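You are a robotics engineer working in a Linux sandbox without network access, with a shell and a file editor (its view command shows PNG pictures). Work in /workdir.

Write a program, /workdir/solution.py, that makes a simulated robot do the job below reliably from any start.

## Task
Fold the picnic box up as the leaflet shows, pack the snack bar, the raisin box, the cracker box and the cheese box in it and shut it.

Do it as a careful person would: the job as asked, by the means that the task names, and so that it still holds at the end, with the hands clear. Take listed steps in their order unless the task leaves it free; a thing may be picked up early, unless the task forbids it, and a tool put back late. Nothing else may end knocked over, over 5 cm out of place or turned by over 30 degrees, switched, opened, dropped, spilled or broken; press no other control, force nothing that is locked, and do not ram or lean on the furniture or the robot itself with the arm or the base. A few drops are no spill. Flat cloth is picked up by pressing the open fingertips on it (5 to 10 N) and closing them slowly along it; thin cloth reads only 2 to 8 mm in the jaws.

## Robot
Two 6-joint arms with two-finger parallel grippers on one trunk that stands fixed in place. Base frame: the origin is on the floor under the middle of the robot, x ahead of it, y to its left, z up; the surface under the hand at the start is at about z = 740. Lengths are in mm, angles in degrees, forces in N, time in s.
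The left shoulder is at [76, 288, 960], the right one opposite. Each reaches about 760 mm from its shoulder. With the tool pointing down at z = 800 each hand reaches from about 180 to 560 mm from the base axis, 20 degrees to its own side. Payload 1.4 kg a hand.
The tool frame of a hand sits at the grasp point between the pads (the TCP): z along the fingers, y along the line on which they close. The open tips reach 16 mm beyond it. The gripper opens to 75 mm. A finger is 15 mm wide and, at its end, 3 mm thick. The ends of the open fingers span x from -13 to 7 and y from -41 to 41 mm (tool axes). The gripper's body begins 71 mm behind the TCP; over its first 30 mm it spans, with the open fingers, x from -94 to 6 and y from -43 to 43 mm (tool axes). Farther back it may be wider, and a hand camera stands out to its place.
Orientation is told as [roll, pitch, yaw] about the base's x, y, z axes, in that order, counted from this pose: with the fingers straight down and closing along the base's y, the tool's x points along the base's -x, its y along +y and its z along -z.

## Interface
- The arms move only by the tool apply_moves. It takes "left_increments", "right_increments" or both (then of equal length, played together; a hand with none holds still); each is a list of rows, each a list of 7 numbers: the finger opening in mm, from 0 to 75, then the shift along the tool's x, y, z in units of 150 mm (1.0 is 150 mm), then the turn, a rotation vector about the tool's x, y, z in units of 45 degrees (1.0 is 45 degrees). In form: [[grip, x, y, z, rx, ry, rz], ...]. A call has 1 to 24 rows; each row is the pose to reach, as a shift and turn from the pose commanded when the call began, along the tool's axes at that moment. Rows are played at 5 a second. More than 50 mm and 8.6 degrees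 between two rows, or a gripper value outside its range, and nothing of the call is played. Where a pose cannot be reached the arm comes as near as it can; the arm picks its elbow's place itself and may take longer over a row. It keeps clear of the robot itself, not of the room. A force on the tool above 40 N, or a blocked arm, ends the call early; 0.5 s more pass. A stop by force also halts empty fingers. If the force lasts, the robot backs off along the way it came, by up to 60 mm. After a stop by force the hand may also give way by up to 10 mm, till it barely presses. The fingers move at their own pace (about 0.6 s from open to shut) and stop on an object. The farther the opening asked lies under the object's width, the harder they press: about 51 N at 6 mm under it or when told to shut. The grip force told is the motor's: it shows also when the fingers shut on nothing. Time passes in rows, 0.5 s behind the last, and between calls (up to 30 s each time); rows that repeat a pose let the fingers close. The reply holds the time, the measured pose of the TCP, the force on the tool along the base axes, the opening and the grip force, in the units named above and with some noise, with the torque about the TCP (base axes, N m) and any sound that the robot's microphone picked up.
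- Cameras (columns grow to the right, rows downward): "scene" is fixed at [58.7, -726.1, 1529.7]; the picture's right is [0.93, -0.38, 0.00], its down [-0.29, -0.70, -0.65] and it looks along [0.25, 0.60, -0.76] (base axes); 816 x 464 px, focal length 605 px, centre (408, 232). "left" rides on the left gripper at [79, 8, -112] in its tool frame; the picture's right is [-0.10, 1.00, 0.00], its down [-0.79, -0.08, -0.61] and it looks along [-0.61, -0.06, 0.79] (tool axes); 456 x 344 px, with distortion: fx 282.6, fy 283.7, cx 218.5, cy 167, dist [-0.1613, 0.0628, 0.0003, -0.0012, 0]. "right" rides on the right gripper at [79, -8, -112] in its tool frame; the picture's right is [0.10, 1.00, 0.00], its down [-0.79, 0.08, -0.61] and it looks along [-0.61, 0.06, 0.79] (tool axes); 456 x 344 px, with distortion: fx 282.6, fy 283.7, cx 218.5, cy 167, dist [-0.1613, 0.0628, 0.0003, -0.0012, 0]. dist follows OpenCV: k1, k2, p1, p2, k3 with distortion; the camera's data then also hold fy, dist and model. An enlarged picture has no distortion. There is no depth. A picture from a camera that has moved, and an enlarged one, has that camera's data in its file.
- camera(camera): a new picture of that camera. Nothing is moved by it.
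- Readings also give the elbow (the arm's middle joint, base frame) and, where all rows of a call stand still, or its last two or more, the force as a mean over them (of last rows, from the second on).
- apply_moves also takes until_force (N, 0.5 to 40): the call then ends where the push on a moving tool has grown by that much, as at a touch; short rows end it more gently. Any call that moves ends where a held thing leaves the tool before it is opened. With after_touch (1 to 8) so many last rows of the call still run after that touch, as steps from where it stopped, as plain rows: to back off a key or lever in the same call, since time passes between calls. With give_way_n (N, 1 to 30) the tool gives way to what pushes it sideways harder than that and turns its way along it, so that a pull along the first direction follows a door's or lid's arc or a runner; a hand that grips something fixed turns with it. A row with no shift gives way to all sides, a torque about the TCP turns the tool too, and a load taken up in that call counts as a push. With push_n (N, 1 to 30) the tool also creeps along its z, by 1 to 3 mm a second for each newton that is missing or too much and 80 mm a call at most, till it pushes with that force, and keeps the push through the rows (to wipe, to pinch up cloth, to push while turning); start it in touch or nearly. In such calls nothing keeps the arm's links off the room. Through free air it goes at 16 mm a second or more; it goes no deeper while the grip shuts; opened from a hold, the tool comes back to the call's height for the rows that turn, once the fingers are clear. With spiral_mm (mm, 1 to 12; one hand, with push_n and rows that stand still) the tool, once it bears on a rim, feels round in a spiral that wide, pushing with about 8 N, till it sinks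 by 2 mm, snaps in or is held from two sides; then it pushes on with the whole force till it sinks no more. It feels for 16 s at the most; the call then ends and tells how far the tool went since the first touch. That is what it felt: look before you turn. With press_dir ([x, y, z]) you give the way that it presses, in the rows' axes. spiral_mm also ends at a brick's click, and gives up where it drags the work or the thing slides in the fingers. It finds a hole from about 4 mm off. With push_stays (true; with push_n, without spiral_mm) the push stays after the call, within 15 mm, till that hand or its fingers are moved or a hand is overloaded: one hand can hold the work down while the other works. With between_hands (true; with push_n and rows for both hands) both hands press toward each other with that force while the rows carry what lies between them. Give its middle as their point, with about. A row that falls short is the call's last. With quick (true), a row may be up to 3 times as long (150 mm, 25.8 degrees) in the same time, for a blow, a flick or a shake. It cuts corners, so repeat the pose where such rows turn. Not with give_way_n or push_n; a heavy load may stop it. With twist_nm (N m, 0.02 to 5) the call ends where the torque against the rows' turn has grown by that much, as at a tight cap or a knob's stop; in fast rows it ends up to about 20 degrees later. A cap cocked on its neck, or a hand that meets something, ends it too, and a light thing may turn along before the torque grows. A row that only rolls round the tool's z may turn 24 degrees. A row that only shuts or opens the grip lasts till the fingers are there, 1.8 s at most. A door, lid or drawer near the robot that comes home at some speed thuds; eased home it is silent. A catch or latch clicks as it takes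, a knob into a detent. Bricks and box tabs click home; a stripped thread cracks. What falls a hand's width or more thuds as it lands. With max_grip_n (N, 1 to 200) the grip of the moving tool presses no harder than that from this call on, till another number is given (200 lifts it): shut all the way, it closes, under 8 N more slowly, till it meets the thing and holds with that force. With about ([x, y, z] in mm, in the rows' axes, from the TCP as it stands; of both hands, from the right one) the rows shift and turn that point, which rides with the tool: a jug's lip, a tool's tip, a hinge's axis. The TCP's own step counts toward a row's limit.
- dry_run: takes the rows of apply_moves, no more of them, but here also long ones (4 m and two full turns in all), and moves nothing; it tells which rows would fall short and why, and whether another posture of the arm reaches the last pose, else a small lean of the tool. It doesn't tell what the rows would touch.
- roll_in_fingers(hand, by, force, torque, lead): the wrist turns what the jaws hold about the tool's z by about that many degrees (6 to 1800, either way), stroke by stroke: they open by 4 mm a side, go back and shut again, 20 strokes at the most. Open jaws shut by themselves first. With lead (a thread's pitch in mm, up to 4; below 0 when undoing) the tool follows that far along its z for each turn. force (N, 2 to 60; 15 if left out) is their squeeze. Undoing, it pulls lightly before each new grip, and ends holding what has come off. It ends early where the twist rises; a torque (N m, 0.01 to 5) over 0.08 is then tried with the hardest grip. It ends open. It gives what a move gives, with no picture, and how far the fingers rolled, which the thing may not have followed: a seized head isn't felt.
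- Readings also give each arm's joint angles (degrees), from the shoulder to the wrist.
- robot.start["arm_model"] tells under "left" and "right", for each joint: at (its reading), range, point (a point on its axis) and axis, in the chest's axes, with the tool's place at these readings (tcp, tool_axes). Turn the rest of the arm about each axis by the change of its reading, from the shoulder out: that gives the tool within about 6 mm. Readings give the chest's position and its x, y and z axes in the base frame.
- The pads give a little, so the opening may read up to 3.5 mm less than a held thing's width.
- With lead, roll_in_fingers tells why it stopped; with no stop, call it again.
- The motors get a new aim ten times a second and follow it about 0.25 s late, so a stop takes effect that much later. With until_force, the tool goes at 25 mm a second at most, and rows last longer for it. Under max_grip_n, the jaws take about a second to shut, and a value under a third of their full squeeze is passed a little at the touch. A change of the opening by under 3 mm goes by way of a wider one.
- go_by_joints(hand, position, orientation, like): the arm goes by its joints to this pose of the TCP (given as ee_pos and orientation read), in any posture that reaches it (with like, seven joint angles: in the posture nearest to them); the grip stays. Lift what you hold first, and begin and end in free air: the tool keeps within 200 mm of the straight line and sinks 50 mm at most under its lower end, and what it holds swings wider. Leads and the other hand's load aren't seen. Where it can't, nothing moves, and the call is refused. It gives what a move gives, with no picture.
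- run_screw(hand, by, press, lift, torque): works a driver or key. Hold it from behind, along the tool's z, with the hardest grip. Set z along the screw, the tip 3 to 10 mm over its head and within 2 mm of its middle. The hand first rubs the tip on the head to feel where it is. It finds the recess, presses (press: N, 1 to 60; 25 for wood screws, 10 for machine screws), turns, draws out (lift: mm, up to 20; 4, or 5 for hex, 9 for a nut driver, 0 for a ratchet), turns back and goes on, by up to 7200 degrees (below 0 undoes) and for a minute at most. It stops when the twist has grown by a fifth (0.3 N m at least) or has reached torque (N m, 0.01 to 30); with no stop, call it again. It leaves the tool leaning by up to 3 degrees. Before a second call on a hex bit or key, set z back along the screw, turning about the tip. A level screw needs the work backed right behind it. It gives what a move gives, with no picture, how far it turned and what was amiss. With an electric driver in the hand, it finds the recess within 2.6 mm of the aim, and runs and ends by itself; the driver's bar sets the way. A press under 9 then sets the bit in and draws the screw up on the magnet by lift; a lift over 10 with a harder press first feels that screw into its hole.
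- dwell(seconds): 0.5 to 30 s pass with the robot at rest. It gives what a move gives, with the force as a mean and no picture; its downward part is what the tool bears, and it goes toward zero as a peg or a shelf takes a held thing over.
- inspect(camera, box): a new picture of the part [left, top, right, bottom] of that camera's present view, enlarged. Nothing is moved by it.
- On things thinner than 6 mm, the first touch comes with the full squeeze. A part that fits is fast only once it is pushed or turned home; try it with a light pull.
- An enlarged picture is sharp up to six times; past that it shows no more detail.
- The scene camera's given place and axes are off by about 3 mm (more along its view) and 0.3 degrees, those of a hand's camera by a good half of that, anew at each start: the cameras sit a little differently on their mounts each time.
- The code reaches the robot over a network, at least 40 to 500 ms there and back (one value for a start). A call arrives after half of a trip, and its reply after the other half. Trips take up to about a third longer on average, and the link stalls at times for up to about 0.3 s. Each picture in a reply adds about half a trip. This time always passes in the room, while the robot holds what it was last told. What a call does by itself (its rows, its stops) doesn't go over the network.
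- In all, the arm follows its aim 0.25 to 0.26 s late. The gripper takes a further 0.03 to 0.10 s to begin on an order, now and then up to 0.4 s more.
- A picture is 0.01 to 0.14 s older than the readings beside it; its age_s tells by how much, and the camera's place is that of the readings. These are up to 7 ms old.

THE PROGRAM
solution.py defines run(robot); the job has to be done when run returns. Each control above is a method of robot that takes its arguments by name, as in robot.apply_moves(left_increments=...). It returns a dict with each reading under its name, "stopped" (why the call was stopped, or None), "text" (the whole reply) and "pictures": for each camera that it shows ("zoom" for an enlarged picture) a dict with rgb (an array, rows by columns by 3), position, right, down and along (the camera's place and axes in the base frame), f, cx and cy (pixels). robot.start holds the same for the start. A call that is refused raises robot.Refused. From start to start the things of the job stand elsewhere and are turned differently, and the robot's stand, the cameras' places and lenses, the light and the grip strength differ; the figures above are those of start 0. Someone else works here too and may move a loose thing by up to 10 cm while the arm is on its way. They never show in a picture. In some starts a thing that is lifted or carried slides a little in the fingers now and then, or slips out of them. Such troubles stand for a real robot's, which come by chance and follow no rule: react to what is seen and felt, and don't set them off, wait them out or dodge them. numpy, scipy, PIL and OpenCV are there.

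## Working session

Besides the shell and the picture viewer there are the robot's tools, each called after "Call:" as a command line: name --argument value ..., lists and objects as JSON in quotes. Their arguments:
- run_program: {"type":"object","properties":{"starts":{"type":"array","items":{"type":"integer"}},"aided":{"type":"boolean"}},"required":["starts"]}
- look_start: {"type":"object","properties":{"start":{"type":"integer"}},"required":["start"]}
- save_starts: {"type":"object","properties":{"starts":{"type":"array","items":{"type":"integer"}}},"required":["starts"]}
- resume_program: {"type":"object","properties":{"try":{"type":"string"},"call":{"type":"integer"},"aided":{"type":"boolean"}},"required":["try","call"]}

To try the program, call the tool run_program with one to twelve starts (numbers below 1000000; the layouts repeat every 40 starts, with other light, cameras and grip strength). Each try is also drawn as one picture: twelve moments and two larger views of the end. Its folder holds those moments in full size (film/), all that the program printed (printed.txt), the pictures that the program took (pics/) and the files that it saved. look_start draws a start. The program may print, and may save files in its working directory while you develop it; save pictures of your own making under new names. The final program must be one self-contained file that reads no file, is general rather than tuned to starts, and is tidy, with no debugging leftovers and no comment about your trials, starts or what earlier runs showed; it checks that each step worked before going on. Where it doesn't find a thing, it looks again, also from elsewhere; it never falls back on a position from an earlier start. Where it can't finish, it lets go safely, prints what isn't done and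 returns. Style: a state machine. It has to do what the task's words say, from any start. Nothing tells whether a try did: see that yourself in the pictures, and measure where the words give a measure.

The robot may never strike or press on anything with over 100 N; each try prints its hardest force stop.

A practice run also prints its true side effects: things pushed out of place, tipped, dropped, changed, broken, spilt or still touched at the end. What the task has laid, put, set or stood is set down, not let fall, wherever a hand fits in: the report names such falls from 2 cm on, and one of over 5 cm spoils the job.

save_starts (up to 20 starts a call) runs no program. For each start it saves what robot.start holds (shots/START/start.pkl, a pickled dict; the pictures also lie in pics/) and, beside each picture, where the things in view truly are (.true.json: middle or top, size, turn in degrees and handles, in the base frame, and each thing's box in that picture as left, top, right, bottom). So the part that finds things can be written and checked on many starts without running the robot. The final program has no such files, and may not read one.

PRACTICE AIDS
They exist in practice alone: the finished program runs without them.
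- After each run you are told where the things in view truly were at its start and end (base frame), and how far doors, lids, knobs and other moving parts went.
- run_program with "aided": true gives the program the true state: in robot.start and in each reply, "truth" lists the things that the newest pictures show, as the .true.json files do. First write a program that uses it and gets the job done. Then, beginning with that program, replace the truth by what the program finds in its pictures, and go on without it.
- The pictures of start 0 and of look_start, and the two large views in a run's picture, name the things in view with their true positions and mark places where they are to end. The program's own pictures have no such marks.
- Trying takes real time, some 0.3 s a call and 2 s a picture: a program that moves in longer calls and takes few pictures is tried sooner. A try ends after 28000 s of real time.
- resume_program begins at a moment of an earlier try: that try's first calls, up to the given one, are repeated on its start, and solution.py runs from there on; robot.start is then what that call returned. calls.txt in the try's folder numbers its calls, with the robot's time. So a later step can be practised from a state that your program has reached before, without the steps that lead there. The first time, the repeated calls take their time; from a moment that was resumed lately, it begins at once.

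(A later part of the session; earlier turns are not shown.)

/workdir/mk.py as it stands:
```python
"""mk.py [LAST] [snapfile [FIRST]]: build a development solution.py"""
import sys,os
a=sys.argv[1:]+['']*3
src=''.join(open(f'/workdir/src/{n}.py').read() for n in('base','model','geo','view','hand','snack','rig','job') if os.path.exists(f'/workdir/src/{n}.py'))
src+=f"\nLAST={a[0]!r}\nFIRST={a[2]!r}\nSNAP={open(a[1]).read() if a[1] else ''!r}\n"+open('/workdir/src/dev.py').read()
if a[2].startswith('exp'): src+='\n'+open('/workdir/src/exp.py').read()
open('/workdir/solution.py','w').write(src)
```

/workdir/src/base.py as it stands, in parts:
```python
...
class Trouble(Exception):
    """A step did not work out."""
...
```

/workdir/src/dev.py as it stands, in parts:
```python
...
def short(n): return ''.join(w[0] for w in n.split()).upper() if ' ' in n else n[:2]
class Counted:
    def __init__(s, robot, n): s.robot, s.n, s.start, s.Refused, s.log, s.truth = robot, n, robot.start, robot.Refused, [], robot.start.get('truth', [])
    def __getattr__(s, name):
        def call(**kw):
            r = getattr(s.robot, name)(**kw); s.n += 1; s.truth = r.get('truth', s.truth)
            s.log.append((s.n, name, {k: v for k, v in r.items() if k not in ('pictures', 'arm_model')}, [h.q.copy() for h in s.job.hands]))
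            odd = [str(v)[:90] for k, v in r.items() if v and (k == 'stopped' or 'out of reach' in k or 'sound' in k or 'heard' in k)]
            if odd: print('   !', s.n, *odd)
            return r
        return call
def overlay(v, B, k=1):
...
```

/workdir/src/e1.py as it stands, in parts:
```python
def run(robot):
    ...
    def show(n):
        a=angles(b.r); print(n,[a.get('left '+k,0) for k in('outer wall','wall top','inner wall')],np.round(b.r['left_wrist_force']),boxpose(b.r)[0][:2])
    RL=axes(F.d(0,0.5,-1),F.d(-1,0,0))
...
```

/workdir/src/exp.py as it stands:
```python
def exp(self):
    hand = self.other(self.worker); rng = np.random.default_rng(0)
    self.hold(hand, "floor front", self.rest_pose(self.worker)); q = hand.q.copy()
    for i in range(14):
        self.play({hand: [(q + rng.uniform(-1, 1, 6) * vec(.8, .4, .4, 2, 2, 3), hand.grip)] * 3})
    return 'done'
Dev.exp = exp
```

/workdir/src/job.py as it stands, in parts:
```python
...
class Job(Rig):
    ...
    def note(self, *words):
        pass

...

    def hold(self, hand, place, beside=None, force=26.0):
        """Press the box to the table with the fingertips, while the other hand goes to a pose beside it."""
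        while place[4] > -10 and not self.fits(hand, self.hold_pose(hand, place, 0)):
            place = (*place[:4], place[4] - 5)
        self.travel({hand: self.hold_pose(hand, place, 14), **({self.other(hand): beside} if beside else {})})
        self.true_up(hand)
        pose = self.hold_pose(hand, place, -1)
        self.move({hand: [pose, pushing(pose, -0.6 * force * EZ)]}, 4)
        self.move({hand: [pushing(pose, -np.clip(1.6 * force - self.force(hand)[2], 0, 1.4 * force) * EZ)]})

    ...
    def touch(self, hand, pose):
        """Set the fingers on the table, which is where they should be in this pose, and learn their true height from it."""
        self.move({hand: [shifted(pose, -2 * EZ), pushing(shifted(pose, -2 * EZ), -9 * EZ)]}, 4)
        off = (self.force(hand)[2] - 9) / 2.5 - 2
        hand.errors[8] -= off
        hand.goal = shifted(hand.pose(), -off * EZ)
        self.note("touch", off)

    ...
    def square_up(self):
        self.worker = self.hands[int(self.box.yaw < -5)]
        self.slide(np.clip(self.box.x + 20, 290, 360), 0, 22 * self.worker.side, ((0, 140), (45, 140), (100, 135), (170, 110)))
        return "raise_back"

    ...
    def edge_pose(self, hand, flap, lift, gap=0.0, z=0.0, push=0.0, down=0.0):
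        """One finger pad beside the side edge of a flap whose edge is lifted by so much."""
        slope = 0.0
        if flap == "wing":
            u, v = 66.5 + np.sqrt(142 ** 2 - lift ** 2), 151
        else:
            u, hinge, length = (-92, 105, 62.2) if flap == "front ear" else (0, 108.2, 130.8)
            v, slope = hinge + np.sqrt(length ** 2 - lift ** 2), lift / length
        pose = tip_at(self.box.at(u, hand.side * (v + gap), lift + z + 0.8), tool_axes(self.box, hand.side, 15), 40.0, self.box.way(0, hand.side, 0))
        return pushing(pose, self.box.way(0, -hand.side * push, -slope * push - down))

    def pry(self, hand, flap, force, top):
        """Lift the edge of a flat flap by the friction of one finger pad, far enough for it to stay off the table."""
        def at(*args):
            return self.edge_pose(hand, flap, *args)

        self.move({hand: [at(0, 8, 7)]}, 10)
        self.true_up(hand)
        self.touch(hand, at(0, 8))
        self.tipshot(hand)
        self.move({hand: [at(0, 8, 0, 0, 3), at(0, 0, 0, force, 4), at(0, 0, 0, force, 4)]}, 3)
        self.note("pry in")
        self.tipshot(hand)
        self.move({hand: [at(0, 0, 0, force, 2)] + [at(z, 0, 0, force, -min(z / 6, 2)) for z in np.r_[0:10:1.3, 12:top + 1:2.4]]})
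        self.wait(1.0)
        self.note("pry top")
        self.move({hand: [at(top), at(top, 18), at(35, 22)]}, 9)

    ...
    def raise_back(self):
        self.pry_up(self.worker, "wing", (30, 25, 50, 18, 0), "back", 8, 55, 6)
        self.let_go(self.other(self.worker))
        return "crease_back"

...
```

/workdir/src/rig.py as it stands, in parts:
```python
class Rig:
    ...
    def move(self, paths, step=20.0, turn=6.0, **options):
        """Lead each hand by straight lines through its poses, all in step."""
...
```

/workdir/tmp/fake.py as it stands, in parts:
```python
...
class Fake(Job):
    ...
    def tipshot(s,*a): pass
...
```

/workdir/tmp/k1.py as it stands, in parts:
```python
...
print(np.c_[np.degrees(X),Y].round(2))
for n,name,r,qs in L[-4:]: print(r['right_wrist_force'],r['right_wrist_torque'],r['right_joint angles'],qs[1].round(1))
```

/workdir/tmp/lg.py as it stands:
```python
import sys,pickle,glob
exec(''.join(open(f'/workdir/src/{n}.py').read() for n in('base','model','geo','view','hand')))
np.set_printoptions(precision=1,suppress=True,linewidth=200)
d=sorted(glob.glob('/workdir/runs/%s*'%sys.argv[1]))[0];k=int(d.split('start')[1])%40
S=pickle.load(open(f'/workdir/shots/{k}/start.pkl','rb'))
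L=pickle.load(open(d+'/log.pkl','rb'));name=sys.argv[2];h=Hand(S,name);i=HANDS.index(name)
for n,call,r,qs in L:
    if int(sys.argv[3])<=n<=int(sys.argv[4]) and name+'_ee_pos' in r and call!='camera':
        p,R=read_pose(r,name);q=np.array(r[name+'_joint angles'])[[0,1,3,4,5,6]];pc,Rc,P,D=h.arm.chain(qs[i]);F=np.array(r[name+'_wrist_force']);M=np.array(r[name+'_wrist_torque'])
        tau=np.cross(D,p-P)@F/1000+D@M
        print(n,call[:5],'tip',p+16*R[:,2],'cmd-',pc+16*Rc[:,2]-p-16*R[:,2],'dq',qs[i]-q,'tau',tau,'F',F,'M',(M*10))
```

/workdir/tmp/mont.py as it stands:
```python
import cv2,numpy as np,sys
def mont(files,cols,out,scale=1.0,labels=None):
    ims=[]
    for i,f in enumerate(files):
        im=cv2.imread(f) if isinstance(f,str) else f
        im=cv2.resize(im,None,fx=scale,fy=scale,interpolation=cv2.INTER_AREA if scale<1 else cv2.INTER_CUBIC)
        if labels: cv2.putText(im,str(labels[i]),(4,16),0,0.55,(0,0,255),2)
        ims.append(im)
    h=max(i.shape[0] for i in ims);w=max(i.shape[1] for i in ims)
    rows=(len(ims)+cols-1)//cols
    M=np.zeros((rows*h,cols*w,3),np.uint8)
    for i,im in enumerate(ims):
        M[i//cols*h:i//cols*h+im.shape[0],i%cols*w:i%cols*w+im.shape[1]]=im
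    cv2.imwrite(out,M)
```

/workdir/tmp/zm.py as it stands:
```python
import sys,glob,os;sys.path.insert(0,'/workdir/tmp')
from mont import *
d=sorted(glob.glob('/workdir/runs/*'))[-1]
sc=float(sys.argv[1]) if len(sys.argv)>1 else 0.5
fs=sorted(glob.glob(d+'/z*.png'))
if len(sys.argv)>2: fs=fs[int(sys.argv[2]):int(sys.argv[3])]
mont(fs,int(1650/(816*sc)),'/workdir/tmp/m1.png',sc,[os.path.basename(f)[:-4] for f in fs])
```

Call:
resume_program --try "026_start36" --call 27 --aided true

```text
start 36: the program ran to its end; ended at 127 s after 59 calls; force stops 0; side effects: picnic is still touched; picture: runs/035_start36/film.png
truly, at the start (base frame, mm): picnic box middle [418.0, 38.0, 741.0], turned -93.0 degrees; snack bar middle [623.0, 368.0, 750.0], turned 67.0 degrees; picnic box inside top [422.0, 38.0, 743.0], turned -93.0 degrees; raisin box middle [390.0, 379.0, 768.0], turned -180.0 degrees; cracker box middle [508.0, -349.0, 768.0], turned -51.0 degrees; cheese box middle [389.0, -328.0, 765.0], turned 152.0 degrees; picnic box left outer wall middle [425.0, 178.0, 741.0], turned to 0.0 degrees (shut 90.0, open 0.0); picnic box left wall top middle [427.0, 212.0, 741.0], turned to 0.0 degrees (shut 90.0, open 0.0); picnic box left front ear middle [328.0, 177.0, 741.0], turned to -0.0 degrees (shut 90.0, open 0.0); picnic box left inner wall middle [429.0, 247.0, 741.0], turned to 0.0 degrees (shut 90.0, open 0.0); picnic box left back ear middle [522.0, 168.0, 741.0], turned to 0.0 degrees (shut 90.0, open 0.0); picnic box front wall middle [321.0, 43.0, 741.0], turned to 0.0 degrees (shut 90.0, open 0.0); picnic box right front ear middle [315.0, -92.0, 741.0], turned to -0.0 degrees (shut 90.0, open 0.0); picnic box back wall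 middle [516.0, 33.0, 741.0], turned to -0.0 degrees (shut 90.0, open 0.0); picnic box right outer wall middle [411.0, -102.0, 741.0], turned to 0.0 degrees (shut 90.0, open 0.0); picnic box right wall top middle [409.0, -137.0, 741.0], turned to 0.0 degrees (shut 90.0, open 0.0)
truly, at the end (base frame, mm): picnic box middle [369.0, 5.0, 741.0], turned -72.0 degrees; snack bar middle [623.0, 368.0, 750.0], turned 67.0 degrees; picnic box inside top [373.0, 6.0, 743.0], turned -72.0 degrees; raisin box middle [390.0, 379.0, 768.0], turned -180.0 degrees; cracker box middle [508.0, -349.0, 768.0], turned -51.0 degrees; cheese box middle [389.0, -328.0, 765.0], turned 152.0 degrees; picnic box left lid wing middle [518.0, 180.0, 742.0], turned to -0.1 degrees (shut 90.0, open 0.0); picnic box back wall middle [462.0, 35.0, 741.0], turned to 0.0 degrees (shut 90.0, open 0.0); picnic box right outer wall middle [412.0, -128.0, 742.0], turned to 0.1 degrees (shut 90.0, open 0.0); picnic box left back ear middle [419.0, 163.0, 742.0], turned to 0.0 degrees (shut 90.0, open 0.0); picnic box right back ear middle [503.0, -94.0, 742.0], turned to 0.0 degrees (shut 90.0, open 0.0); picnic box front wall middle [276.0, -25.0, 742.0], turned to 0.1 degrees (shut 90.0, open 0.0); picnic box right wall top middle [423.0, -161.0, 742.0], turned to 0.5 degrees (shut 90.0, open 0.0); picnic box right front ear middle [319.0, -153.0, 742.0], turned to 0.0 degrees (shut 90.0, open 0.0); picnic box lid middle [554.0, 65.0, 742.0], turned to 0.1 degrees (shut 90.0, open 0.0); picnic box left outer wall middle [326.0, 138.0, 742.0], turned to 0.0 degrees (shut 90.0, open 0.0)
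truly, parts that move: picnic box left outer wall turns from 90 (shut) to 0 (open) degrees: 0 at the start, -0.1 to 0 on the way, 0 at the end; picnic box left wall top turns from 90 (shut) to 0 (open) degrees: 0 at the start, 0 to 1.2 on the way, 0.9 at the end; picnic box left front ear turns from 90 (shut) to 0 (open) degrees: -0 at the start, -0 to 0.1 on the way, 0.1 at the end; picnic box left inner wall turns from 90 (shut) to 0 (open) degrees: 0 at the start, 0 to 0 on the way, -0 at the end; picnic box left back ear turns from 90 (shut) to 0 (open) degrees: 0 at the start, 0 to 0.1 on the way, 0 at the end; picnic box front wall turns from 90 (shut) to 0 (open) degrees: 0 at the start, 0 to 0.1 on the way, 0.1 at the end; picnic box right front ear turns from 90 (shut) to 0 (open) degrees: -0 at the start, -0 to -0 on the way, 0 at the end; picnic box back wall turns from 90 (shut) to 0 (open) degrees: -0 at the start, -0 to -0 on the way, 0 at the end
== square_up 27 t 25.5
29 pressed tip [0, 141, 1] d [0, 1, -1] a 0 F [0, 0, 13] H 19 | 418 38 -3 
31 slid tip [-103, 89, 0] d [9, -4, -2] a 2 F [8, 1, 15] H 16 | 378 3 14 
35 measure 279 est 374.9 -2.3 14.5 {} sd [0.3, 0.3, 0.1] | 377 4 15 
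37 pressed tip [1, 141, 2] d [1, 1, 0] a 0 F [0, 0, 18] H 14 | 377 4 15 
38 slid tip [-23, 146, 0] d [9, 1, -2] a 3 F [10, 3, 18] H 12 | 369 5 18 
42 measure 286 est 366.4 -0.7 18.2 {} sd [0.3, 0.3, 0.1] | 369 5 18 
== raise_back 42 t 53.8
46 measure 53 est 366.7 -1.1 18.4 {} sd [1.2, 1.0, 0.3] | 369 5 18 
48 touch -1.6 tip [208, 141, 4] d [0, 2, -2] a 0 F [-1, 0, 10] H 26 | 369 5 18 
50 pry in tip [207, 127, 7] d [-2, -4, 1] a 0 F [-3, 6, 3] H 25 | 369 5 18 
54 pry top tip [198, 109, 70] d [1, -23, 9] a 4 F [3, 0, 0] H 25 | 369 5 18 
56 measure 54 est 367.3 -0.2 18.3 {'ba': 0} sd [1.2, 1.0, 0.3, 0.3] | 369 5 18 
58 touch -0.2 tip [208, 141, 4] d [0, 2, 0] a 0 F [4, 1, 13] H 25 | 369 5 18 
60 pry in tip [207, 127, 7] d [-1, -5, 1] a 0 F [3, 5, 2] H 25 | 369 5 18 
64 pry top tip [199, 108, 69] d [2, -24, 8] a 5 F [3, 0, -1] H 25 | 369 5 18 
66 measure 54 est 367.6 -0.3 18.2 {'ba': 0} sd [1.2, 1.0, 0.3, 0.3] | 369 5 18 
68 touch -0.4 tip [208, 141, 4] d [-1, 1, 0] a 0 F [5, 0, 13] H 26 | 369 5 18 
70 pry in tip [207, 127, 8] d [-2, -5, 2] a 1 F [2, 5, 3] H 26 | 369 5 18 
74 pry top tip [199, 107, 70] d [1, -24, 9] a 5 F [3, 0, 0] H 26 | 369 5 18 
76 measure 55 est 367.7 0.2 18.0 {'ba': 0} sd [1.2, 1.0, 0.3, 0.3] | 369 5 18 
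78 touch 0.2 tip [208, 141, 4] d [0, 2, 0] a 0 F [-3, 1, 14] H 26 | 369 5 18 
80 pry in tip [208, 127, 7] d [-1, -5, 1] a 1 F [-5, 5, 3] H 26 | 369 5 18 
84 pry top tip [198, 109, 70] d [1, -23, 9] a 5 F [3, 0, 0] H 26 | 369 5 18 
86 measure 54 est 367.3 -0.5 18.1 {'ba': 0} sd [1.2, 1.0, 0.3, 0.3] | 369 5 18 
TROUBLE the wing does not come off the table
```

```bash
cd /workdir; python3 tmp/zm.py 0.8 4 10; python3 tmp/lg.py 035 left 46 54
```

```text
47 apply tip [519.9 202.2 752.5] cmd- [ 0.7  0.8 -0.6] dq [-0.1  0.2 -0.4  0.1  0.1  0.2] tau [-0.1  0.6  1.2  1.   0.1 -0.1] F [-3.8  1.   0.5] M [ 0.   0.4 -0.5]
48 apply tip [519.5 204.5 741.5] cmd- [-3.1  4.4 -9. ] dq [ 0.   0.8  0.5 -0.5  1.4 -0.5] tau [-0.1 -4.1 -1.5  0.7 -0.2  0. ] F [-1.8  0.6 10. ] M [ 2.  -0.3 -0.1]
50 apply tip [523.1 190.6 743.7] cmd- [  6.1 -15.3   1.6] dq [ 0.4  0.2 -0.1 -2.  -3.2  1.5] tau [-2.4 -0.6  0.7  1.1  0.7 -0.3] F [-3.9  6.1  3.3] M [ 0.4 -0.2 -0.4]
52 apply tip [530.7 173.3 772.1] cmd- [-0.6 -2.3  2.3] dq [ 0.  -0.5  0.5 -0.3 -0.7  0.2] tau [-0.4  0.7  0.1 -0.3  0.3 -0.1] F [ 1.2  0.5 -1.9] M [ 0.8 -0.4 -0.2]
53 apply tip [521.3 170.6 806.2] cmd- [-0.5 -2.2  1.5] dq [ 0.  -0.1 -0.   0.1 -0.6  0.1] tau [-1.  -0.1 -1.1 -1.2  0.4  0. ] F [ 5.1  0.8 -1.4] M [ 0.6 -0.1  0.2]
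54 dwell tip [521.3 170.6 806.2] cmd- [-0.5 -2.2  1.5] dq [ 0.  -0.1 -0.   0.1 -0.6  0.1] tau [-0.4 -0.6 -1.2 -0.9  0.1  0. ] F [ 3.8 -0.1  0.1] M [ 0.5 -0.5  0. ]
```

View /workdir/tmp/m1.png

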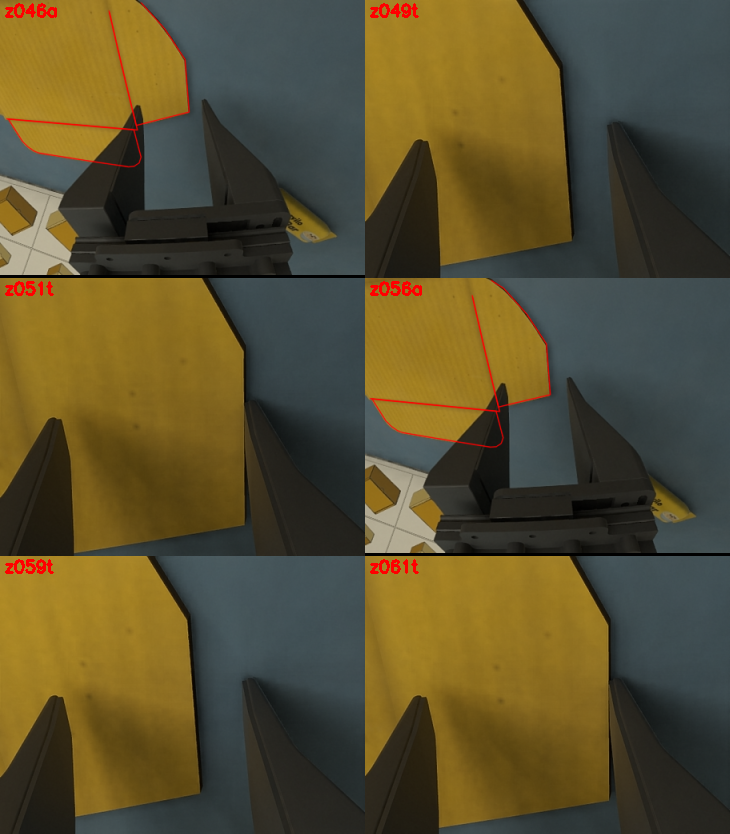

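```bash
cd /workdir
python3 - <<'EOF'
s=open('/workdir/src/job.py').read()
s=s.replace('''        if flap == "wing":
            u, v = 66.5 + np.sqrt(142 ** 2 - lift ** 2), 151''','''        if flap == "tuck":
            u, v = 66.5 + np.sqrt(212 ** 2 - lift ** 2), 92.5''')
s=s.replace("np.clip(self.box.x + 20, 290, 360), 0, 22 * self.worker.side","np.clip(self.box.x + 20, 290, 335), 0, 33 * self.worker.side")
s=s.replace('"wing", (30, 25, 50, 18, 0), "back", 8, 55, 6)','"tuck", (30, 25, 50, 18, 0), "back", 7, 110, 6)')
s=s.replace('''        self.move({hand: [at(0, 0, 0, force, 2)] + [at(z, 0, 0, force, -min(z / 6, 2)) for z in np.r_[0:10:1.3, 12:top + 1:2.4]]})
''','''        for part in np.array_split(np.r_[0:10:1.3, 12:top + 1:top / 20], 4):
            self.move({hand: [at(z, 0, 0, force, 2 - min(z / 2, 4)) for z in part]})
            self.note("lift", part[-1])
''').replace("""        self.touch(hand, at(0, 8))
        self.tipshot(hand)
""","""        self.touch(hand, at(0, 8))
""").replace("at(top, 18), at(35, 22)]}","at(top, 18), at(max(35, 0.7 * top), 22)]}")
s=s.replace("""        self.move({hand: [at(0, 8, 7)]}, 10)
""","""        self.move({hand: [at(0, 18, 30), at(0, 8, 7)]}, 10)
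""")
open('/workdir/src/job.py','w').write(s)
EOF
python3 tmp/fake.py "[36]" square_up first_ears; python3 mk.py first_ears runs/026_start36/snap_raise_back_27.txt square_up
```

```text
36 418 38 -3
  square_up      t  18 cpu  1 stand/arm/table/leaf [ 49 124  68 500] lim [131  67  40   6  72  22] miss 0.0 
  raise_back     t  28 cpu  1 stand/arm/table/leaf [122 114  65 500] lim [130  59  54  31  68  35] miss 0.0 
  crease_back    t  30 cpu  1 stand/arm/table/leaf [ 17 108  27 500] lim [125  77  18  38  47  36] miss 0.0 BAD
  move_out       t  18 cpu  1 stand/arm/table/leaf [ 31 124  81 500] lim [130  63  19  33  50  21] miss 0.0 BAD
  raise_front    t  40 cpu  1 stand/arm/table/leaf [ 84  92  12 500] lim [137  67  48  33  28  57] miss 0.0 
  crease_front   t  30 cpu  1 stand/arm/table/leaf [ 48  99  46 500] lim [116  67  23  47  31  53] miss 0.0 
  move_in        t  10 cpu  1 stand/arm/table/leaf [145 129  70 500] lim [145  71  35  37  66  46] miss 0.0 
```

Call:
resume_program --try "026_start36" --call 27 --aided true

```text
start 36: the program ran to its end; ended at 138 s after 64 calls; force stops 0; side effects: picnic is still touched; picture: runs/036_start36/film.png
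truly, at the start (base frame, mm): picnic box middle [418.0, 38.0, 741.0], turned -93.0 degrees; snack bar middle [623.0, 368.0, 750.0], turned 67.0 degrees; picnic box inside top [422.0, 38.0, 743.0], turned -93.0 degrees; raisin box middle [390.0, 379.0, 768.0], turned -180.0 degrees; cracker box middle [508.0, -349.0, 768.0], turned -51.0 degrees; cheese box middle [389.0, -328.0, 765.0], turned 152.0 degrees; picnic box left outer wall middle [425.0, 178.0, 741.0], turned to 0.0 degrees (shut 90.0, open 0.0); picnic box left wall top middle [427.0, 212.0, 741.0], turned to 0.0 degrees (shut 90.0, open 0.0); picnic box left front ear middle [328.0, 177.0, 741.0], turned to -0.0 degrees (shut 90.0, open 0.0); picnic box left inner wall middle [429.0, 247.0, 741.0], turned to 0.0 degrees (shut 90.0, open 0.0); picnic box left back ear middle [522.0, 168.0, 741.0], turned to 0.0 degrees (shut 90.0, open 0.0); picnic box front wall middle [321.0, 43.0, 741.0], turned to 0.0 degrees (shut 90.0, open 0.0); picnic box right front ear middle [315.0, -92.0, 741.0], turned to -0.0 degrees (shut 90.0, open 0.0); picnic box back wall middle [516.0, 33.0, 741.0], turned to -0.0 degrees (shut 90.0, open 0.0); picnic box right outer wall middle [411.0, -102.0, 741.0], turned to 0.0 degrees (shut 90.0, open 0.0); picnic box right wall top middle [409.0, -137.0, 741.0], turned to 0.0 degrees (shut 90.0, open 0.0)
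truly, at the end (base frame, mm): picnic box middle [346.0, 4.0, 741.0], turned -62.0 degrees; snack bar middle [623.0, 368.0, 750.0], turned 67.0 degrees; picnic box inside top [350.0, 6.0, 743.0], turned -62.0 degrees; raisin box middle [390.0, 379.0, 768.0], turned -180.0 degrees; cracker box middle [508.0, -349.0, 768.0], turned -51.0 degrees; cheese box middle [389.0, -328.0, 765.0], turned 152.0 degrees; picnic box back wall middle [433.0, 51.0, 742.0], turned to 0.1 degrees (shut 90.0, open 0.0); picnic box right outer wall middle [412.0, -119.0, 742.0], turned to 0.1 degrees (shut 90.0, open 0.0); picnic box left lid wing middle [462.0, 203.0, 742.0], turned to 0.1 degrees (shut 90.0, open 0.0); picnic box right back ear middle [495.0, -69.0, 742.0], turned to 0.0 degrees (shut 90.0, open 0.0); picnic box front wall middle [260.0, -42.0, 742.0], turned to 0.1 degrees (shut 90.0, open 0.0); picnic box tuck flap middle [600.0, 140.0, 742.0], turned to 0.2 degrees (shut 90.0, open 0.0); picnic box right wall top middle [428.0, -150.0, 742.0], turned to 0.4 degrees (shut 90.0, open 0.0); picnic box lid middle [518.0, 96.0, 742.0], turned to -0.1 degrees (shut 90.0, open 0.0); picnic box right front ear middle [324.0, -160.0, 742.0], turned to 0.0 degrees (shut 90.0, open 0.0); picnic box left outer wall middle [280.0, 128.0, 742.0], turned to 0.0 degrees (shut 90.0, open 0.0)
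truly, parts that move: picnic box left outer wall turns from 90 (shut) to 0 (open) degrees: 0 at the start, -0.1 to 0 on the way, 0 at the end; picnic box left wall top turns from 90 (shut) to 0 (open) degrees: 0 at the start, 0 to 1.2 on the way, 1.2 at the end; picnic box left front ear turns from 90 (shut) to 0 (open) degrees: -0 at the start, -0 to 0.1 on the way, 0.1 at the end; picnic box left inner wall turns from 90 (shut) to 0 (open) degrees: 0 at the start, 0 to 0 on the way, -0 at the end; picnic box left back ear turns from 90 (shut) to 0 (open) degrees: 0 at the start, 0 to 0.1 on the way, 0.1 at the end; picnic box front wall turns from 90 (shut) to 0 (open) degrees: 0 at the start, 0 to 0.1 on the way, 0.1 at the end; picnic box right front ear turns from 90 (shut) to 0 (open) degrees: -0 at the start, -0 to -0 on the way, 0 at the end; picnic box back wall turns from 90 (shut) to 0 (open) degrees: -0 at the start, -0 to 1.7 on the way, 0.1 at the end
 0 F [4, 0, 10] H 26 | 345 4 29 
50 pry in tip [278, 70, 7] d [-1, -4, 1] a 0 F [7, 4, 0] H 26 | 345 4 29 
52 lift 7.8 tip [278, 68, 17] d [0, -5, 3] a 0 F [0, 4, -1] H 27 | 346 4 28 
53 lift 39.5 tip [275, 53, 53] d [0, -20, 8] a 4 F [3, 0, -2] H 25 | 346 4 28 
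54 lift 72.5 tip [266, 53, 87] d [1, -21, 8] a 4 F [10, -1, 0] H 26 | 346 4 28 
55 lift 105.5 tip [251, 51, 121] d [1, -22, 9] a 4 F [9, 0, 0] H 25 | 346 4 28 
56 pry top tip [251, 52, 120] d [1, -22, 9] a 4 F [4, 0, 0] H 25 | 346 4 28 
58 measure 68 est 343.9 -0.6 28.5 {'ba': 0} sd [1.3, 1.2, 0.3, 0.2] | 346 4 28 
60 touch -0.9 tip [280, 83, 4] d [1, 2, -1] a 0 F [7, 0, 11] H 26 | 346 4 28 
61 pry in tip [277, 68, 8] d [-2, -5, 2] a 0 F [6, 3, 2] H 26 | 346 4 28 
63 lift 7.8 tip [278, 68, 18] d [-1, -6, 4] a 1 F [9, 3, -2] H 25 | 346 4 28 
64 lift 39.5 tip [276, 52, 54] d [2, -21, 8] a 4 F [-5, 0, 0] H 26 | 346 4 28 
65 lift 72.5 tip [266, 53, 87] d [0, -21, 9] a 4 F [5, 0, 0] H 25 | 346 4 28 
66 lift 105.5 tip [251, 53, 120] d [1, -20, 8] a 4 F [2, 0, -1] H 25 | 346 4 28 
67 pry top tip [251, 53, 120] d [1, -20, 8] a 4 F [2, 0, -1] H 26 | 346 4 28 
69 measure 68 est 344.0 -0.5 28.3 {'ba': 0} sd [1.3, 1.2, 0.3, 0.2] | 346 4 28 
71 touch -0.2 tip [278, 83, 4] d [0, 2, 0] a 0 F [-3, 1, 13] H 26 | 346 4 28 
72 pry in tip [277, 69, 8] d [-1, -5, 2] a 1 F [-6, 5, 3] H 25 | 346 4 28 
74 lift 7.8 tip [278, 68, 16] d [-1, -5, 2] a 0 F [0, 3, -1] H 26 | 346 4 28 
75 lift 39.5 tip [276, 53, 53] d [1, -20, 7] a 4 F [-8, 1, 0] H 26 | 346 4 28 
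76 lift 72.5 tip [267, 53, 86] d [1, -20, 7] a 4 F [0, 0, -1] H 25 | 346 4 28 
77 lift 105.5 tip [252, 53, 119] d [1, -20, 8] a 4 F [6, 0, 0] H 26 | 346 4 28 
78 pry top tip [252, 53, 119] d [1, -21, 8] a 4 F [5, 0, 0] H 25 | 346 4 28 
80 measure 69 est 344.4 -0.2 28.2 {'ba': 0} sd [1.3, 1.2, 0.3, 0.2] | 346 4 28 
82 touch 0.4 tip [279, 84, 3] d [0, 2, 0] a 0 F [-2, 0, 15] H 25 | 346 4 28 
83 pry in tip [277, 68, 7] d [-1, -5, 1] a 0 F [2, 5, 5] H 25 | 346 4 28 
85 lift 7.8 tip [278, 68, 17] d [-1, -5, 3] a 0 F [2, 4, 0] H 26 | 346 4 28 
86 lift 39.5 tip [276, 53, 53] d [1, -21, 7] a 4 F [-2, 1, 0] H 25 | 346 4 28 
87 lift 72.5 tip [267, 53, 87] d [1, -20, 8] a 4 F [5, 0, 0] H 26 | 346 4 28 
88 lift 105.5 tip [251, 52, 120] d [1, -21, 8] a 4 F [3, 0, -1] H 25 | 346 4 28 
89 pry top tip [251, 52, 120] d [1, -21, 8] a 4 F [3, 0, 0] H 26 | 346 4 28 
91 measure 68 est 344.6 -0.5 28.2 {'ba': 0} sd [1.3, 1.2, 0.3, 0.2] | 346 4 28 
TROUBLE the tuck does not come off the table
```

```bash
cd /workdir
sed -i 's/"back", 7, 110, 6)/"back", 11, 100, 6)/; s/beside=None, force=26.0/beside=None, force=29.0/' src/job.py; ls runs/036_start36/snap*;  python3 mk.py first_ears runs/036_start36/snap_raise_back_*.txt
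```

```text
runs/036_start36/snap_raise_back_42.txt
runs/036_start36/snap_square_up_27.txt
```

Call:
resume_program --try "036_start36" --call 42 --aided true

```text
start 36: the program ran to its end; ended at 143 s after 51 calls; force stops 1, the hardest at 40 N; side effects: picnic is still touched; picture: runs/037_start36/film.png
truly, at the start (base frame, mm): picnic box middle [418.0, 38.0, 741.0], turned -93.0 degrees; snack bar middle [623.0, 368.0, 750.0], turned 67.0 degrees; picnic box inside top [422.0, 38.0, 743.0], turned -93.0 degrees; raisin box middle [390.0, 379.0, 768.0], turned -180.0 degrees; cracker box middle [508.0, -349.0, 768.0], turned -51.0 degrees; cheese box middle [389.0, -328.0, 765.0], turned 152.0 degrees; picnic box left outer wall middle [425.0, 178.0, 741.0], turned to 0.0 degrees (shut 90.0, open 0.0); picnic box left wall top middle [427.0, 212.0, 741.0], turned to 0.0 degrees (shut 90.0, open 0.0); picnic box left front ear middle [328.0, 177.0, 741.0], turned to -0.0 degrees (shut 90.0, open 0.0); picnic box left inner wall middle [429.0, 247.0, 741.0], turned to 0.0 degrees (shut 90.0, open 0.0); picnic box left back ear middle [522.0, 168.0, 741.0], turned to 0.0 degrees (shut 90.0, open 0.0); picnic box front wall middle [321.0, 43.0, 741.0], turned to 0.0 degrees (shut 90.0, open 0.0); picnic box right front ear middle [315.0, -92.0, 741.0], turned to -0.0 degrees (shut 90.0, open 0.0); picnic box back wall middle [516.0, 33.0, 741.0], turned to -0.0 degrees (shut 90.0, open 0.0); picnic box right outer wall middle [411.0, -102.0, 741.0], turned to 0.0 degrees (shut 90.0, open 0.0); picnic box right wall top middle [409.0, -137.0, 741.0], turned to 0.0 degrees (shut 90.0, open 0.0)
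truly, at the end (base frame, mm): picnic box middle [351.0, 5.0, 741.0], turned -71.0 degrees; snack bar middle [623.0, 368.0, 750.0], turned 67.0 degrees; picnic box inside top [355.0, 6.0, 743.0], turned -71.0 degrees; raisin box middle [390.0, 379.0, 768.0], turned -180.0 degrees; cracker box middle [508.0, -349.0, 768.0], turned -51.0 degrees; cheese box middle [389.0, -328.0, 765.0], turned 152.0 degrees; picnic box back wall middle [444.0, 37.0, 742.0], turned to 0.0 degrees (shut 90.0, open 0.0); picnic box left lid wing middle [498.0, 182.0, 742.0], turned to 0.0 degrees (shut 90.0, open 0.0); picnic box right outer wall middle [396.0, -127.0, 742.0], turned to 0.0 degrees (shut 90.0, open 0.0); picnic box right back ear middle [486.0, -92.0, 742.0], turned to 0.0 degrees (shut 90.0, open 0.0); picnic box front wall middle [258.0, -26.0, 742.0], turned to 0.1 degrees (shut 90.0, open 0.0); picnic box tuck flap middle [623.0, 97.0, 742.0], turned to 0.0 degrees (shut 90.0, open 0.0); picnic box right wall top middle [407.0, -160.0, 742.0], turned to 0.4 degrees (shut 90.0, open 0.0); picnic box lid middle [535.0, 67.0, 742.0], turned to -0.0 degrees (shut 90.0, open 0.0); picnic box right front ear middle [302.0, -154.0, 742.0], turned to 0.0 degrees (shut 90.0, open 0.0); picnic box left outer wall middle [306.0, 138.0, 742.0], turned to 0.0 degrees (shut 90.0, open 0.0)
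truly, parts that move: picnic box left outer wall turns from 90 (shut) to 0 (open) degrees: 0 at the start, -0.1 to 0.2 on the way, 0 at the end; picnic box left wall top turns from 90 (shut) to 0 (open) degrees: 0 at the start, 0 to 1.2 on the way, 1.2 at the end; picnic box left front ear turns from 90 (shut) to 0 (open) degrees: -0 at the start, -0 to 0.1 on the way, 0.1 at the end; picnic box left inner wall turns from 90 (shut) to 0 (open) degrees: 0 at the start, 0 to 0 on the way, -0 at the end; picnic box left back ear turns from 90 (shut) to 0 (open) degrees: 0 at the start, 0 to 0.1 on the way, 0 at the end; picnic box front wall turns from 90 (shut) to 0 (open) degrees: 0 at the start, 0 to 0.1 on the way, 0.1 at the end; picnic box right front ear turns from 90 (shut) to 0 (open) degrees: -0 at the start, -0 to -0 on the way, 0 at the end; picnic box back wall turns from 90 (shut) to 0 (open) degrees: -0 at the start, -0 to 0.1 on the way, 0 at the end
mit at 40 N (the reading
50 pry in tip [277, 68, 6] d [0, 0, 0] a 0 F [4, 0, 1] H 10 | 347 5 27 
52 lift 7.8 tip [279, 38, 29] d [1, -36, 15] a 7 F [0, 0, 0] H 9 | 347 5 26 
53 lift 37.0 tip [275, 39, 57] d [0, -34, 14] a 7 F [-5, 0, -1] H 9 | 347 5 26 
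54 lift 67.0 tip [267, 39, 86] d [-1, -34, 13] a 7 F [0, 1, -1] H 9 | 347 5 26 
55 lift 97.0 tip [255, 39, 118] d [0, -34, 15] a 7 F [9, 0, 0] H 9 | 347 5 26 
56 pry top tip [255, 39, 117] d [0, -34, 14] a 7 F [4, 0, 0] H 9 | 347 5 26 
58 measure 66 est 345.8 -0.2 26.2 {'ba': 0} sd [1.3, 1.2, 0.3, 0.2] | 347 5 26 
60 touch -0.4 tip [279, 80, 4] d [1, -1, -1] a 0 F [5, 0, 12] H 8 | 347 5 26 
61 pry in tip [276, 51, 11] d [-3, -23, 5] a 4 F [-1, 2, 1] H 8 | 349 5 23 
63 lift 7.8 tip [278, 36, 29] d [-1, -37, 16] a 7 F [9, 0, -1] H 8 | 349 5 23 
64 lift 37.0 tip [275, 37, 57] d [-1, -36, 14] a 7 F [0, 0, 0] H 9 | 349 5 23 
65 lift 67.0 tip [266, 39, 86] d [-1, -34, 13] a 7 F [0, 0, 0] H 8 | 349 5 23 
66 lift 97.0 tip [254, 39, 116] d [-1, -34, 13] a 7 F [9, 0, 0] H 9 | 349 5 23 
67 pry top tip [254, 39, 116] d [-1, -34, 13] a 8 F [4, 0, 0] H 9 | 349 5 23 
69 measure 66 est 348.0 -0.0 22.7 {'ba': 0} sd [1.2, 1.2, 0.3, 0.3] | 349 5 23 
72 touch 1.8 tip [278, 82, 1] d [-1, 1, -1] a 1 F [2, 0, 18] H 9 | 349 5 23 
73 pry in tip [273, 56, 7] d [-5, -17, 1] a 3 F [2, 3, 2] H 7 | 350 5 20 
75 lift 7.8 tip [285, 47, 29] d [7, -27, 15] a 7 F [0, 4, 7] H 11 | 350 5 19 
76 lift 37.0 tip [268, 43, 52] d [-7, -31, 9] a 7 F [0, 1, 0] H 9 | 350 5 19 
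77 lift 67.0 tip [262, 42, 81] d [-5, -31, 8] a 7 F [1, 0, 0] H 10 | 350 5 19 
78 lift 97.0 tip [250, 42, 113] d [-5, -31, 10] a 7 F [3, 0, -1] H 10 | 350 5 19 
79 pry top tip [249, 42, 112] d [-6, -31, 9] a 7 F [2, 0, -1] H 9 | 350 5 19 
81 measure 66 est 349.4 -0.7 19.4 {'ba': -1} sd [1.2, 1.3, 0.3, 0.3] | 350 5 19 
84 touch 3.6 tip [278, 83, 5] d [-1, 1, 4] a 5 F [0, 2, 22] H 10 | 350 5 19 
85 pry in tip [266, 49, 10] d [-13, -24, 4] a 7 F [0, 1, 1] H 9 | 351 5 19 
87 lift 7.8 tip [266, 44, 26] d [-12, -29, 12] a 8 F [-3, 0, 1] H 9 | 351 5 19 
88 lift 37.0 tip [261, 45, 54] d [-15, -28, 11] a 8 F [1, 0, 0] H 9 | 351 5 19 
89 lift 67.0 tip [255, 44, 81] d [-12, -29, 8] a 8 F [4, 0, 0] H 9 | 351 5 19 
90 lift 97.0 tip [246, 43, 112] d [-9, -30, 9] a 8 F [3, 0, 0] H 10 | 351 5 19 
91 pry top tip [246, 43, 112] d [-9, -30, 9] a 8 F [3, 0, 0] H 9 | 351 5 19 
93 measure 69 est 353.2 -1.3 18.9 {'ba': 0} sd [1.1, 1.3, 0.3, 0.2] | 351 5 19 
TROUBLE the tuck does not come off the table
```

```bash
cd /workdir; head -8 runs/037_start36/printed.txt | cut -c1-220; python3 - <<'EOF'
import pickle
L=pickle.load(open('/workdir/runs/037_start36/log.pkl','rb'))
for n,c,r,q in L:
    if r.get('stopped'): print(n,r['stopped'],r['left_wrist_force'],r['right_wrist_force'])
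s=open('/workdir/src/job.py').read()
s=s.replace('"tuck", (30, 25, 50, 18, 0), "back", 7','"tuck", (22, 25, 75, 18, 0), "back", 7').replace('"tuck", (30, 25, 50, 18, 0), "back", 11','"tuck", (22, 25, 75, 18, 0), "back", 10').replace("force=29.0","force=25.0")
open('/workdir/src/job.py','w').write(s)
s=open('/workdir/src/dev.py').read()
s=s.replace("            return r\n","            if r.get('stopped') and ABORT: s.job.note('stopped'); raise Trouble('dev abort')\n            return r\n",1).replace("class Counted:","ABORT = True\nclass Counted:")
open('/workdir/src/dev.py','w').write(s)
EOF
python3 mk.py first_ears runs/036_start36/snap_raise_back_*.txt
```

```text
== raise_back 42 t 56.4
47 measure 59 est 343.1 -2.0 28.7 {} sd [1.3, 1.2, 0.3] | 345 4 29 
49 touch -1.1 tip [278, 83, 3] d [0, 2, -2] a 0 F [1, 0, 11] H 28 | 345 4 29 
   ! 50 stopped in row 7 (right hand): the force on the tool passed its limit at 40 N (the reading
50 pry in tip [277, 68, 6] d [0, 0, 0] a 0 F [4, 0, 1] H 10 | 347 5 27 
52 lift 7.8 tip [279, 38, 29] d [1, -36, 15] a 7 F [0, 0, 0] H 9 | 347 5 26 
53 lift 37.0 tip [275, 39, 57] d [0, -34, 14] a 7 F [-5, 0, -1] H 9 | 347 5 26 
54 lift 67.0 tip [267, 39, 86] d [-1, -34, 13] a 7 F [0, 1, -1] H 9 | 347 5 26 
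50 stopped in row 7 (right hand): the force on the tool passed its limit at 40 N (the readings are from after the stop); the commanded pose is now the measured one [4.1, -0.3, 1.0] [2.2, 1.6, 10.1]
```

Call:
resume_program --try "036_start36" --call 42 --aided true

```text
start 36: the program ran to its end; ended at 138 s after 49 calls; force stops 0; side effects: picnic is still touched; picture: runs/038_start36/film.png
truly, at the start (base frame, mm): picnic box middle [418.0, 38.0, 741.0], turned -93.0 degrees; snack bar middle [623.0, 368.0, 750.0], turned 67.0 degrees; picnic box inside top [422.0, 38.0, 743.0], turned -93.0 degrees; raisin box middle [390.0, 379.0, 768.0], turned -180.0 degrees; cracker box middle [508.0, -349.0, 768.0], turned -51.0 degrees; cheese box middle [389.0, -328.0, 765.0], turned 152.0 degrees; picnic box left outer wall middle [425.0, 178.0, 741.0], turned to 0.0 degrees (shut 90.0, open 0.0); picnic box left wall top middle [427.0, 212.0, 741.0], turned to 0.0 degrees (shut 90.0, open 0.0); picnic box left front ear middle [328.0, 177.0, 741.0], turned to -0.0 degrees (shut 90.0, open 0.0); picnic box left inner wall middle [429.0, 247.0, 741.0], turned to 0.0 degrees (shut 90.0, open 0.0); picnic box left back ear middle [522.0, 168.0, 741.0], turned to 0.0 degrees (shut 90.0, open 0.0); picnic box front wall middle [321.0, 43.0, 741.0], turned to 0.0 degrees (shut 90.0, open 0.0); picnic box right front ear middle [315.0, -92.0, 741.0], turned to -0.0 degrees (shut 90.0, open 0.0); picnic box back wall middle [516.0, 33.0, 741.0], turned to -0.0 degrees (shut 90.0, open 0.0); picnic box right outer wall middle [411.0, -102.0, 741.0], turned to 0.0 degrees (shut 90.0, open 0.0); picnic box right wall top middle [409.0, -137.0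, 741.0], turned to 0.0 degrees (shut 90.0, open 0.0)
truly, at the end (base frame, mm): picnic box middle [349.0, 3.0, 741.0], turned -65.0 degrees; snack bar middle [623.0, 368.0, 750.0], turned 67.0 degrees; picnic box inside top [352.0, 4.0, 743.0], turned -65.0 degrees; raisin box middle [390.0, 379.0, 768.0], turned -180.0 degrees; cracker box middle [508.0, -349.0, 768.0], turned -51.0 degrees; cheese box middle [389.0, -328.0, 765.0], turned 152.0 degrees; picnic box back wall middle [438.0, 43.0, 741.0], turned to 0.0 degrees (shut 90.0, open 0.0); picnic box right outer wall middle [407.0, -125.0, 742.0], turned to 0.2 degrees (shut 90.0, open 0.0); picnic box left lid wing middle [477.0, 194.0, 742.0], turned to 0.0 degrees (shut 90.0, open 0.0); picnic box front wall middle [260.0, -38.0, 742.0], turned to 0.1 degrees (shut 90.0, open 0.0); picnic box right back ear middle [493.0, -80.0, 742.0], turned to 0.0 degrees (shut 90.0, open 0.0); picnic box tuck flap middle [610.0, 122.0, 742.0], turned to 0.0 degrees (shut 90.0, open 0.0); picnic box right wall top middle [421.0, -156.0, 742.0], turned to 0.4 degrees (shut 90.0, open 0.0); picnic box lid middle [525.0, 84.0, 742.0], turned to -0.0 degrees (shut 90.0, open 0.0); picnic box right front ear middle [317.0, -160.0, 742.0], turned to 0.0 degrees (shut 90.0, open 0.0); picnic box left outer wall middle [290.0, 130.0, 742.0], turned to 0.2 degrees (shut 90.0, open 0.0)
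truly, parts that move: picnic box left outer wall turns from 90 (shut) to 0 (open) degrees: 0 at the start, 0 to 0.2 on the way, 0.2 at the end; picnic box left wall top turns from 90 (shut) to 0 (open) degrees: 0 at the start, 0 to 1.2 on the way, 1.2 at the end; picnic box left front ear turns from 90 (shut) to 0 (open) degrees: -0 at the start, -0 to 0.1 on the way, 0.1 at the end; picnic box left inner wall turns from 90 (shut) to 0 (open) degrees: 0 at the start, 0 to 0 on the way, -0 at the end; picnic box left back ear turns from 90 (shut) to 0 (open) degrees: 0 at the start, 0 to 0.1 on the way, 0.1 at the end; picnic box front wall turns from 90 (shut) to 0 (open) degrees: 0 at the start, 0 to 0.1 on the way, 0.1 at the end; picnic box right front ear turns from 90 (shut) to 0 (open) degrees: -0 at the start, -0 to -0 on the way, 0 at the end; picnic box back wall turns from 90 (shut) to 0 (open) degrees: -0 at the start, -0 to 2.3 on the way, 0 at the end
 29 
50 pry in tip [275, 63, 8] d [-4, -10, 3] a 1 F [4, 4, 0] H 25 | 346 4 27 
52 lift 7.8 tip [279, 43, 26] d [1, -30, 12] a 6 F [0, 0, -1] H 26 | 346 4 27 
53 lift 37.0 tip [275, 43, 55] d [0, -30, 12] a 6 F [12, 0, 0] H 25 | 346 4 27 
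54 lift 67.0 tip [268, 44, 86] d [1, -30, 13] a 6 F [5, 0, 0] H 24 | 346 4 27 
55 lift 97.0 tip [255, 43, 114] d [0, -30, 11] a 6 F [2, 0, -1] H 24 | 346 4 27 
56 pry top tip [254, 43, 114] d [-1, -30, 11] a 6 F [3, 0, 0] H 26 | 346 4 27 
58 measure 67 est 344.3 -1.8 27.5 {'ba': 0} sd [1.3, 1.2, 0.3, 0.2] | 346 4 27 
60 touch -0.7 tip [277, 83, 4] d [-1, 2, -1] a 0 F [5, 0, 12] H 25 | 346 4 27 
61 pry in tip [277, 64, 7] d [-2, -9, 1] a 1 F [-5, 5, 2] H 25 | 347 3 27 
63 lift 7.8 tip [279, 43, 27] d [1, -30, 13] a 5 F [3, 0, 0] H 25 | 347 3 26 
64 lift 37.0 tip [276, 43, 56] d [0, -30, 13] a 6 F [4, 0, 0] H 26 | 347 3 26 
65 lift 67.0 tip [268, 43, 85] d [0, -30, 12] a 6 F [3, 0, 0] H 25 | 347 3 26 
66 lift 97.0 tip [255, 43, 115] d [0, -30, 12] a 6 F [4, 0, 0] H 25 | 347 3 26 
67 pry top tip [255, 43, 115] d [0, -30, 12] a 6 F [5, 0, 0] H 26 | 347 3 26 
69 measure 68 est 345.3 -1.8 26.4 {'ba': 0} sd [1.3, 1.2, 0.3, 0.2] | 347 3 26 
71 touch -0.1 tip [278, 83, 3] d [0, 1, -1] a 0 F [-2, 0, 13] H 25 | 347 3 26 
72 pry in tip [276, 64, 8] d [-2, -9, 2] a 1 F [-4, 7, 1] H 24 | 347 3 26 
74 lift 7.8 tip [278, 45, 26] d [0, -29, 12] a 6 F [5, 0, -1] H 26 | 348 3 25 
75 lift 37.0 tip [276, 43, 54] d [0, -30, 11] a 6 F [5, -1, 0] H 25 | 348 3 25 
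76 lift 67.0 tip [268, 44, 85] d [1, -30, 12] a 6 F [0, 0, 0] H 24 | 348 3 25 
77 lift 97.0 tip [255, 43, 116] d [0, -30, 13] a 6 F [10, -1, 0] H 25 | 348 3 25 
78 pry top tip [254, 43, 116] d [-1, -30, 13] a 6 F [2, 0, 0] H 25 | 348 3 25 
80 measure 65 est 346.1 -2.4 25.5 {'ba': 0} sd [1.3, 1.2, 0.3, 0.2] | 348 3 25 
82 touch 0.0 tip [278, 84, 4] d [0, 2, 0] a 0 F [2, 0, 14] H 25 | 348 3 25 
83 pry in tip [277, 65, 8] d [-1, -8, 2] a 1 F [5, 6, 3] H 24 | 348 3 25 
85 lift 7.8 tip [279, 63, 21] d [0, -11, 7] a 1 F [-11, 7, 0] H 24 | 348 3 25 ba2
86 lift 37.0 tip [275, 43, 55] d [0, -30, 12] a 6 F [-6, 0, 0] H 26 | 349 3 25 
87 lift 67.0 tip [266, 43, 84] d [-1, -30, 11] a 6 F [-6, 1, -1] H 25 | 349 3 25 
88 lift 97.0 tip [254, 44, 115] d [-1, -29, 12] a 6 F [10, 0, 0] H 25 | 349 3 25 
89 pry top tip [253, 44, 114] d [-2, -29, 11] a 6 F [0, 0, -1] H 25 | 349 3 25 
91 measure 67 est 347.1 -2.8 24.7 {'ba': 0} sd [1.2, 1.2, 0.3, 0.2] | 349 3 25 
TROUBLE the tuck does not come off the table
```

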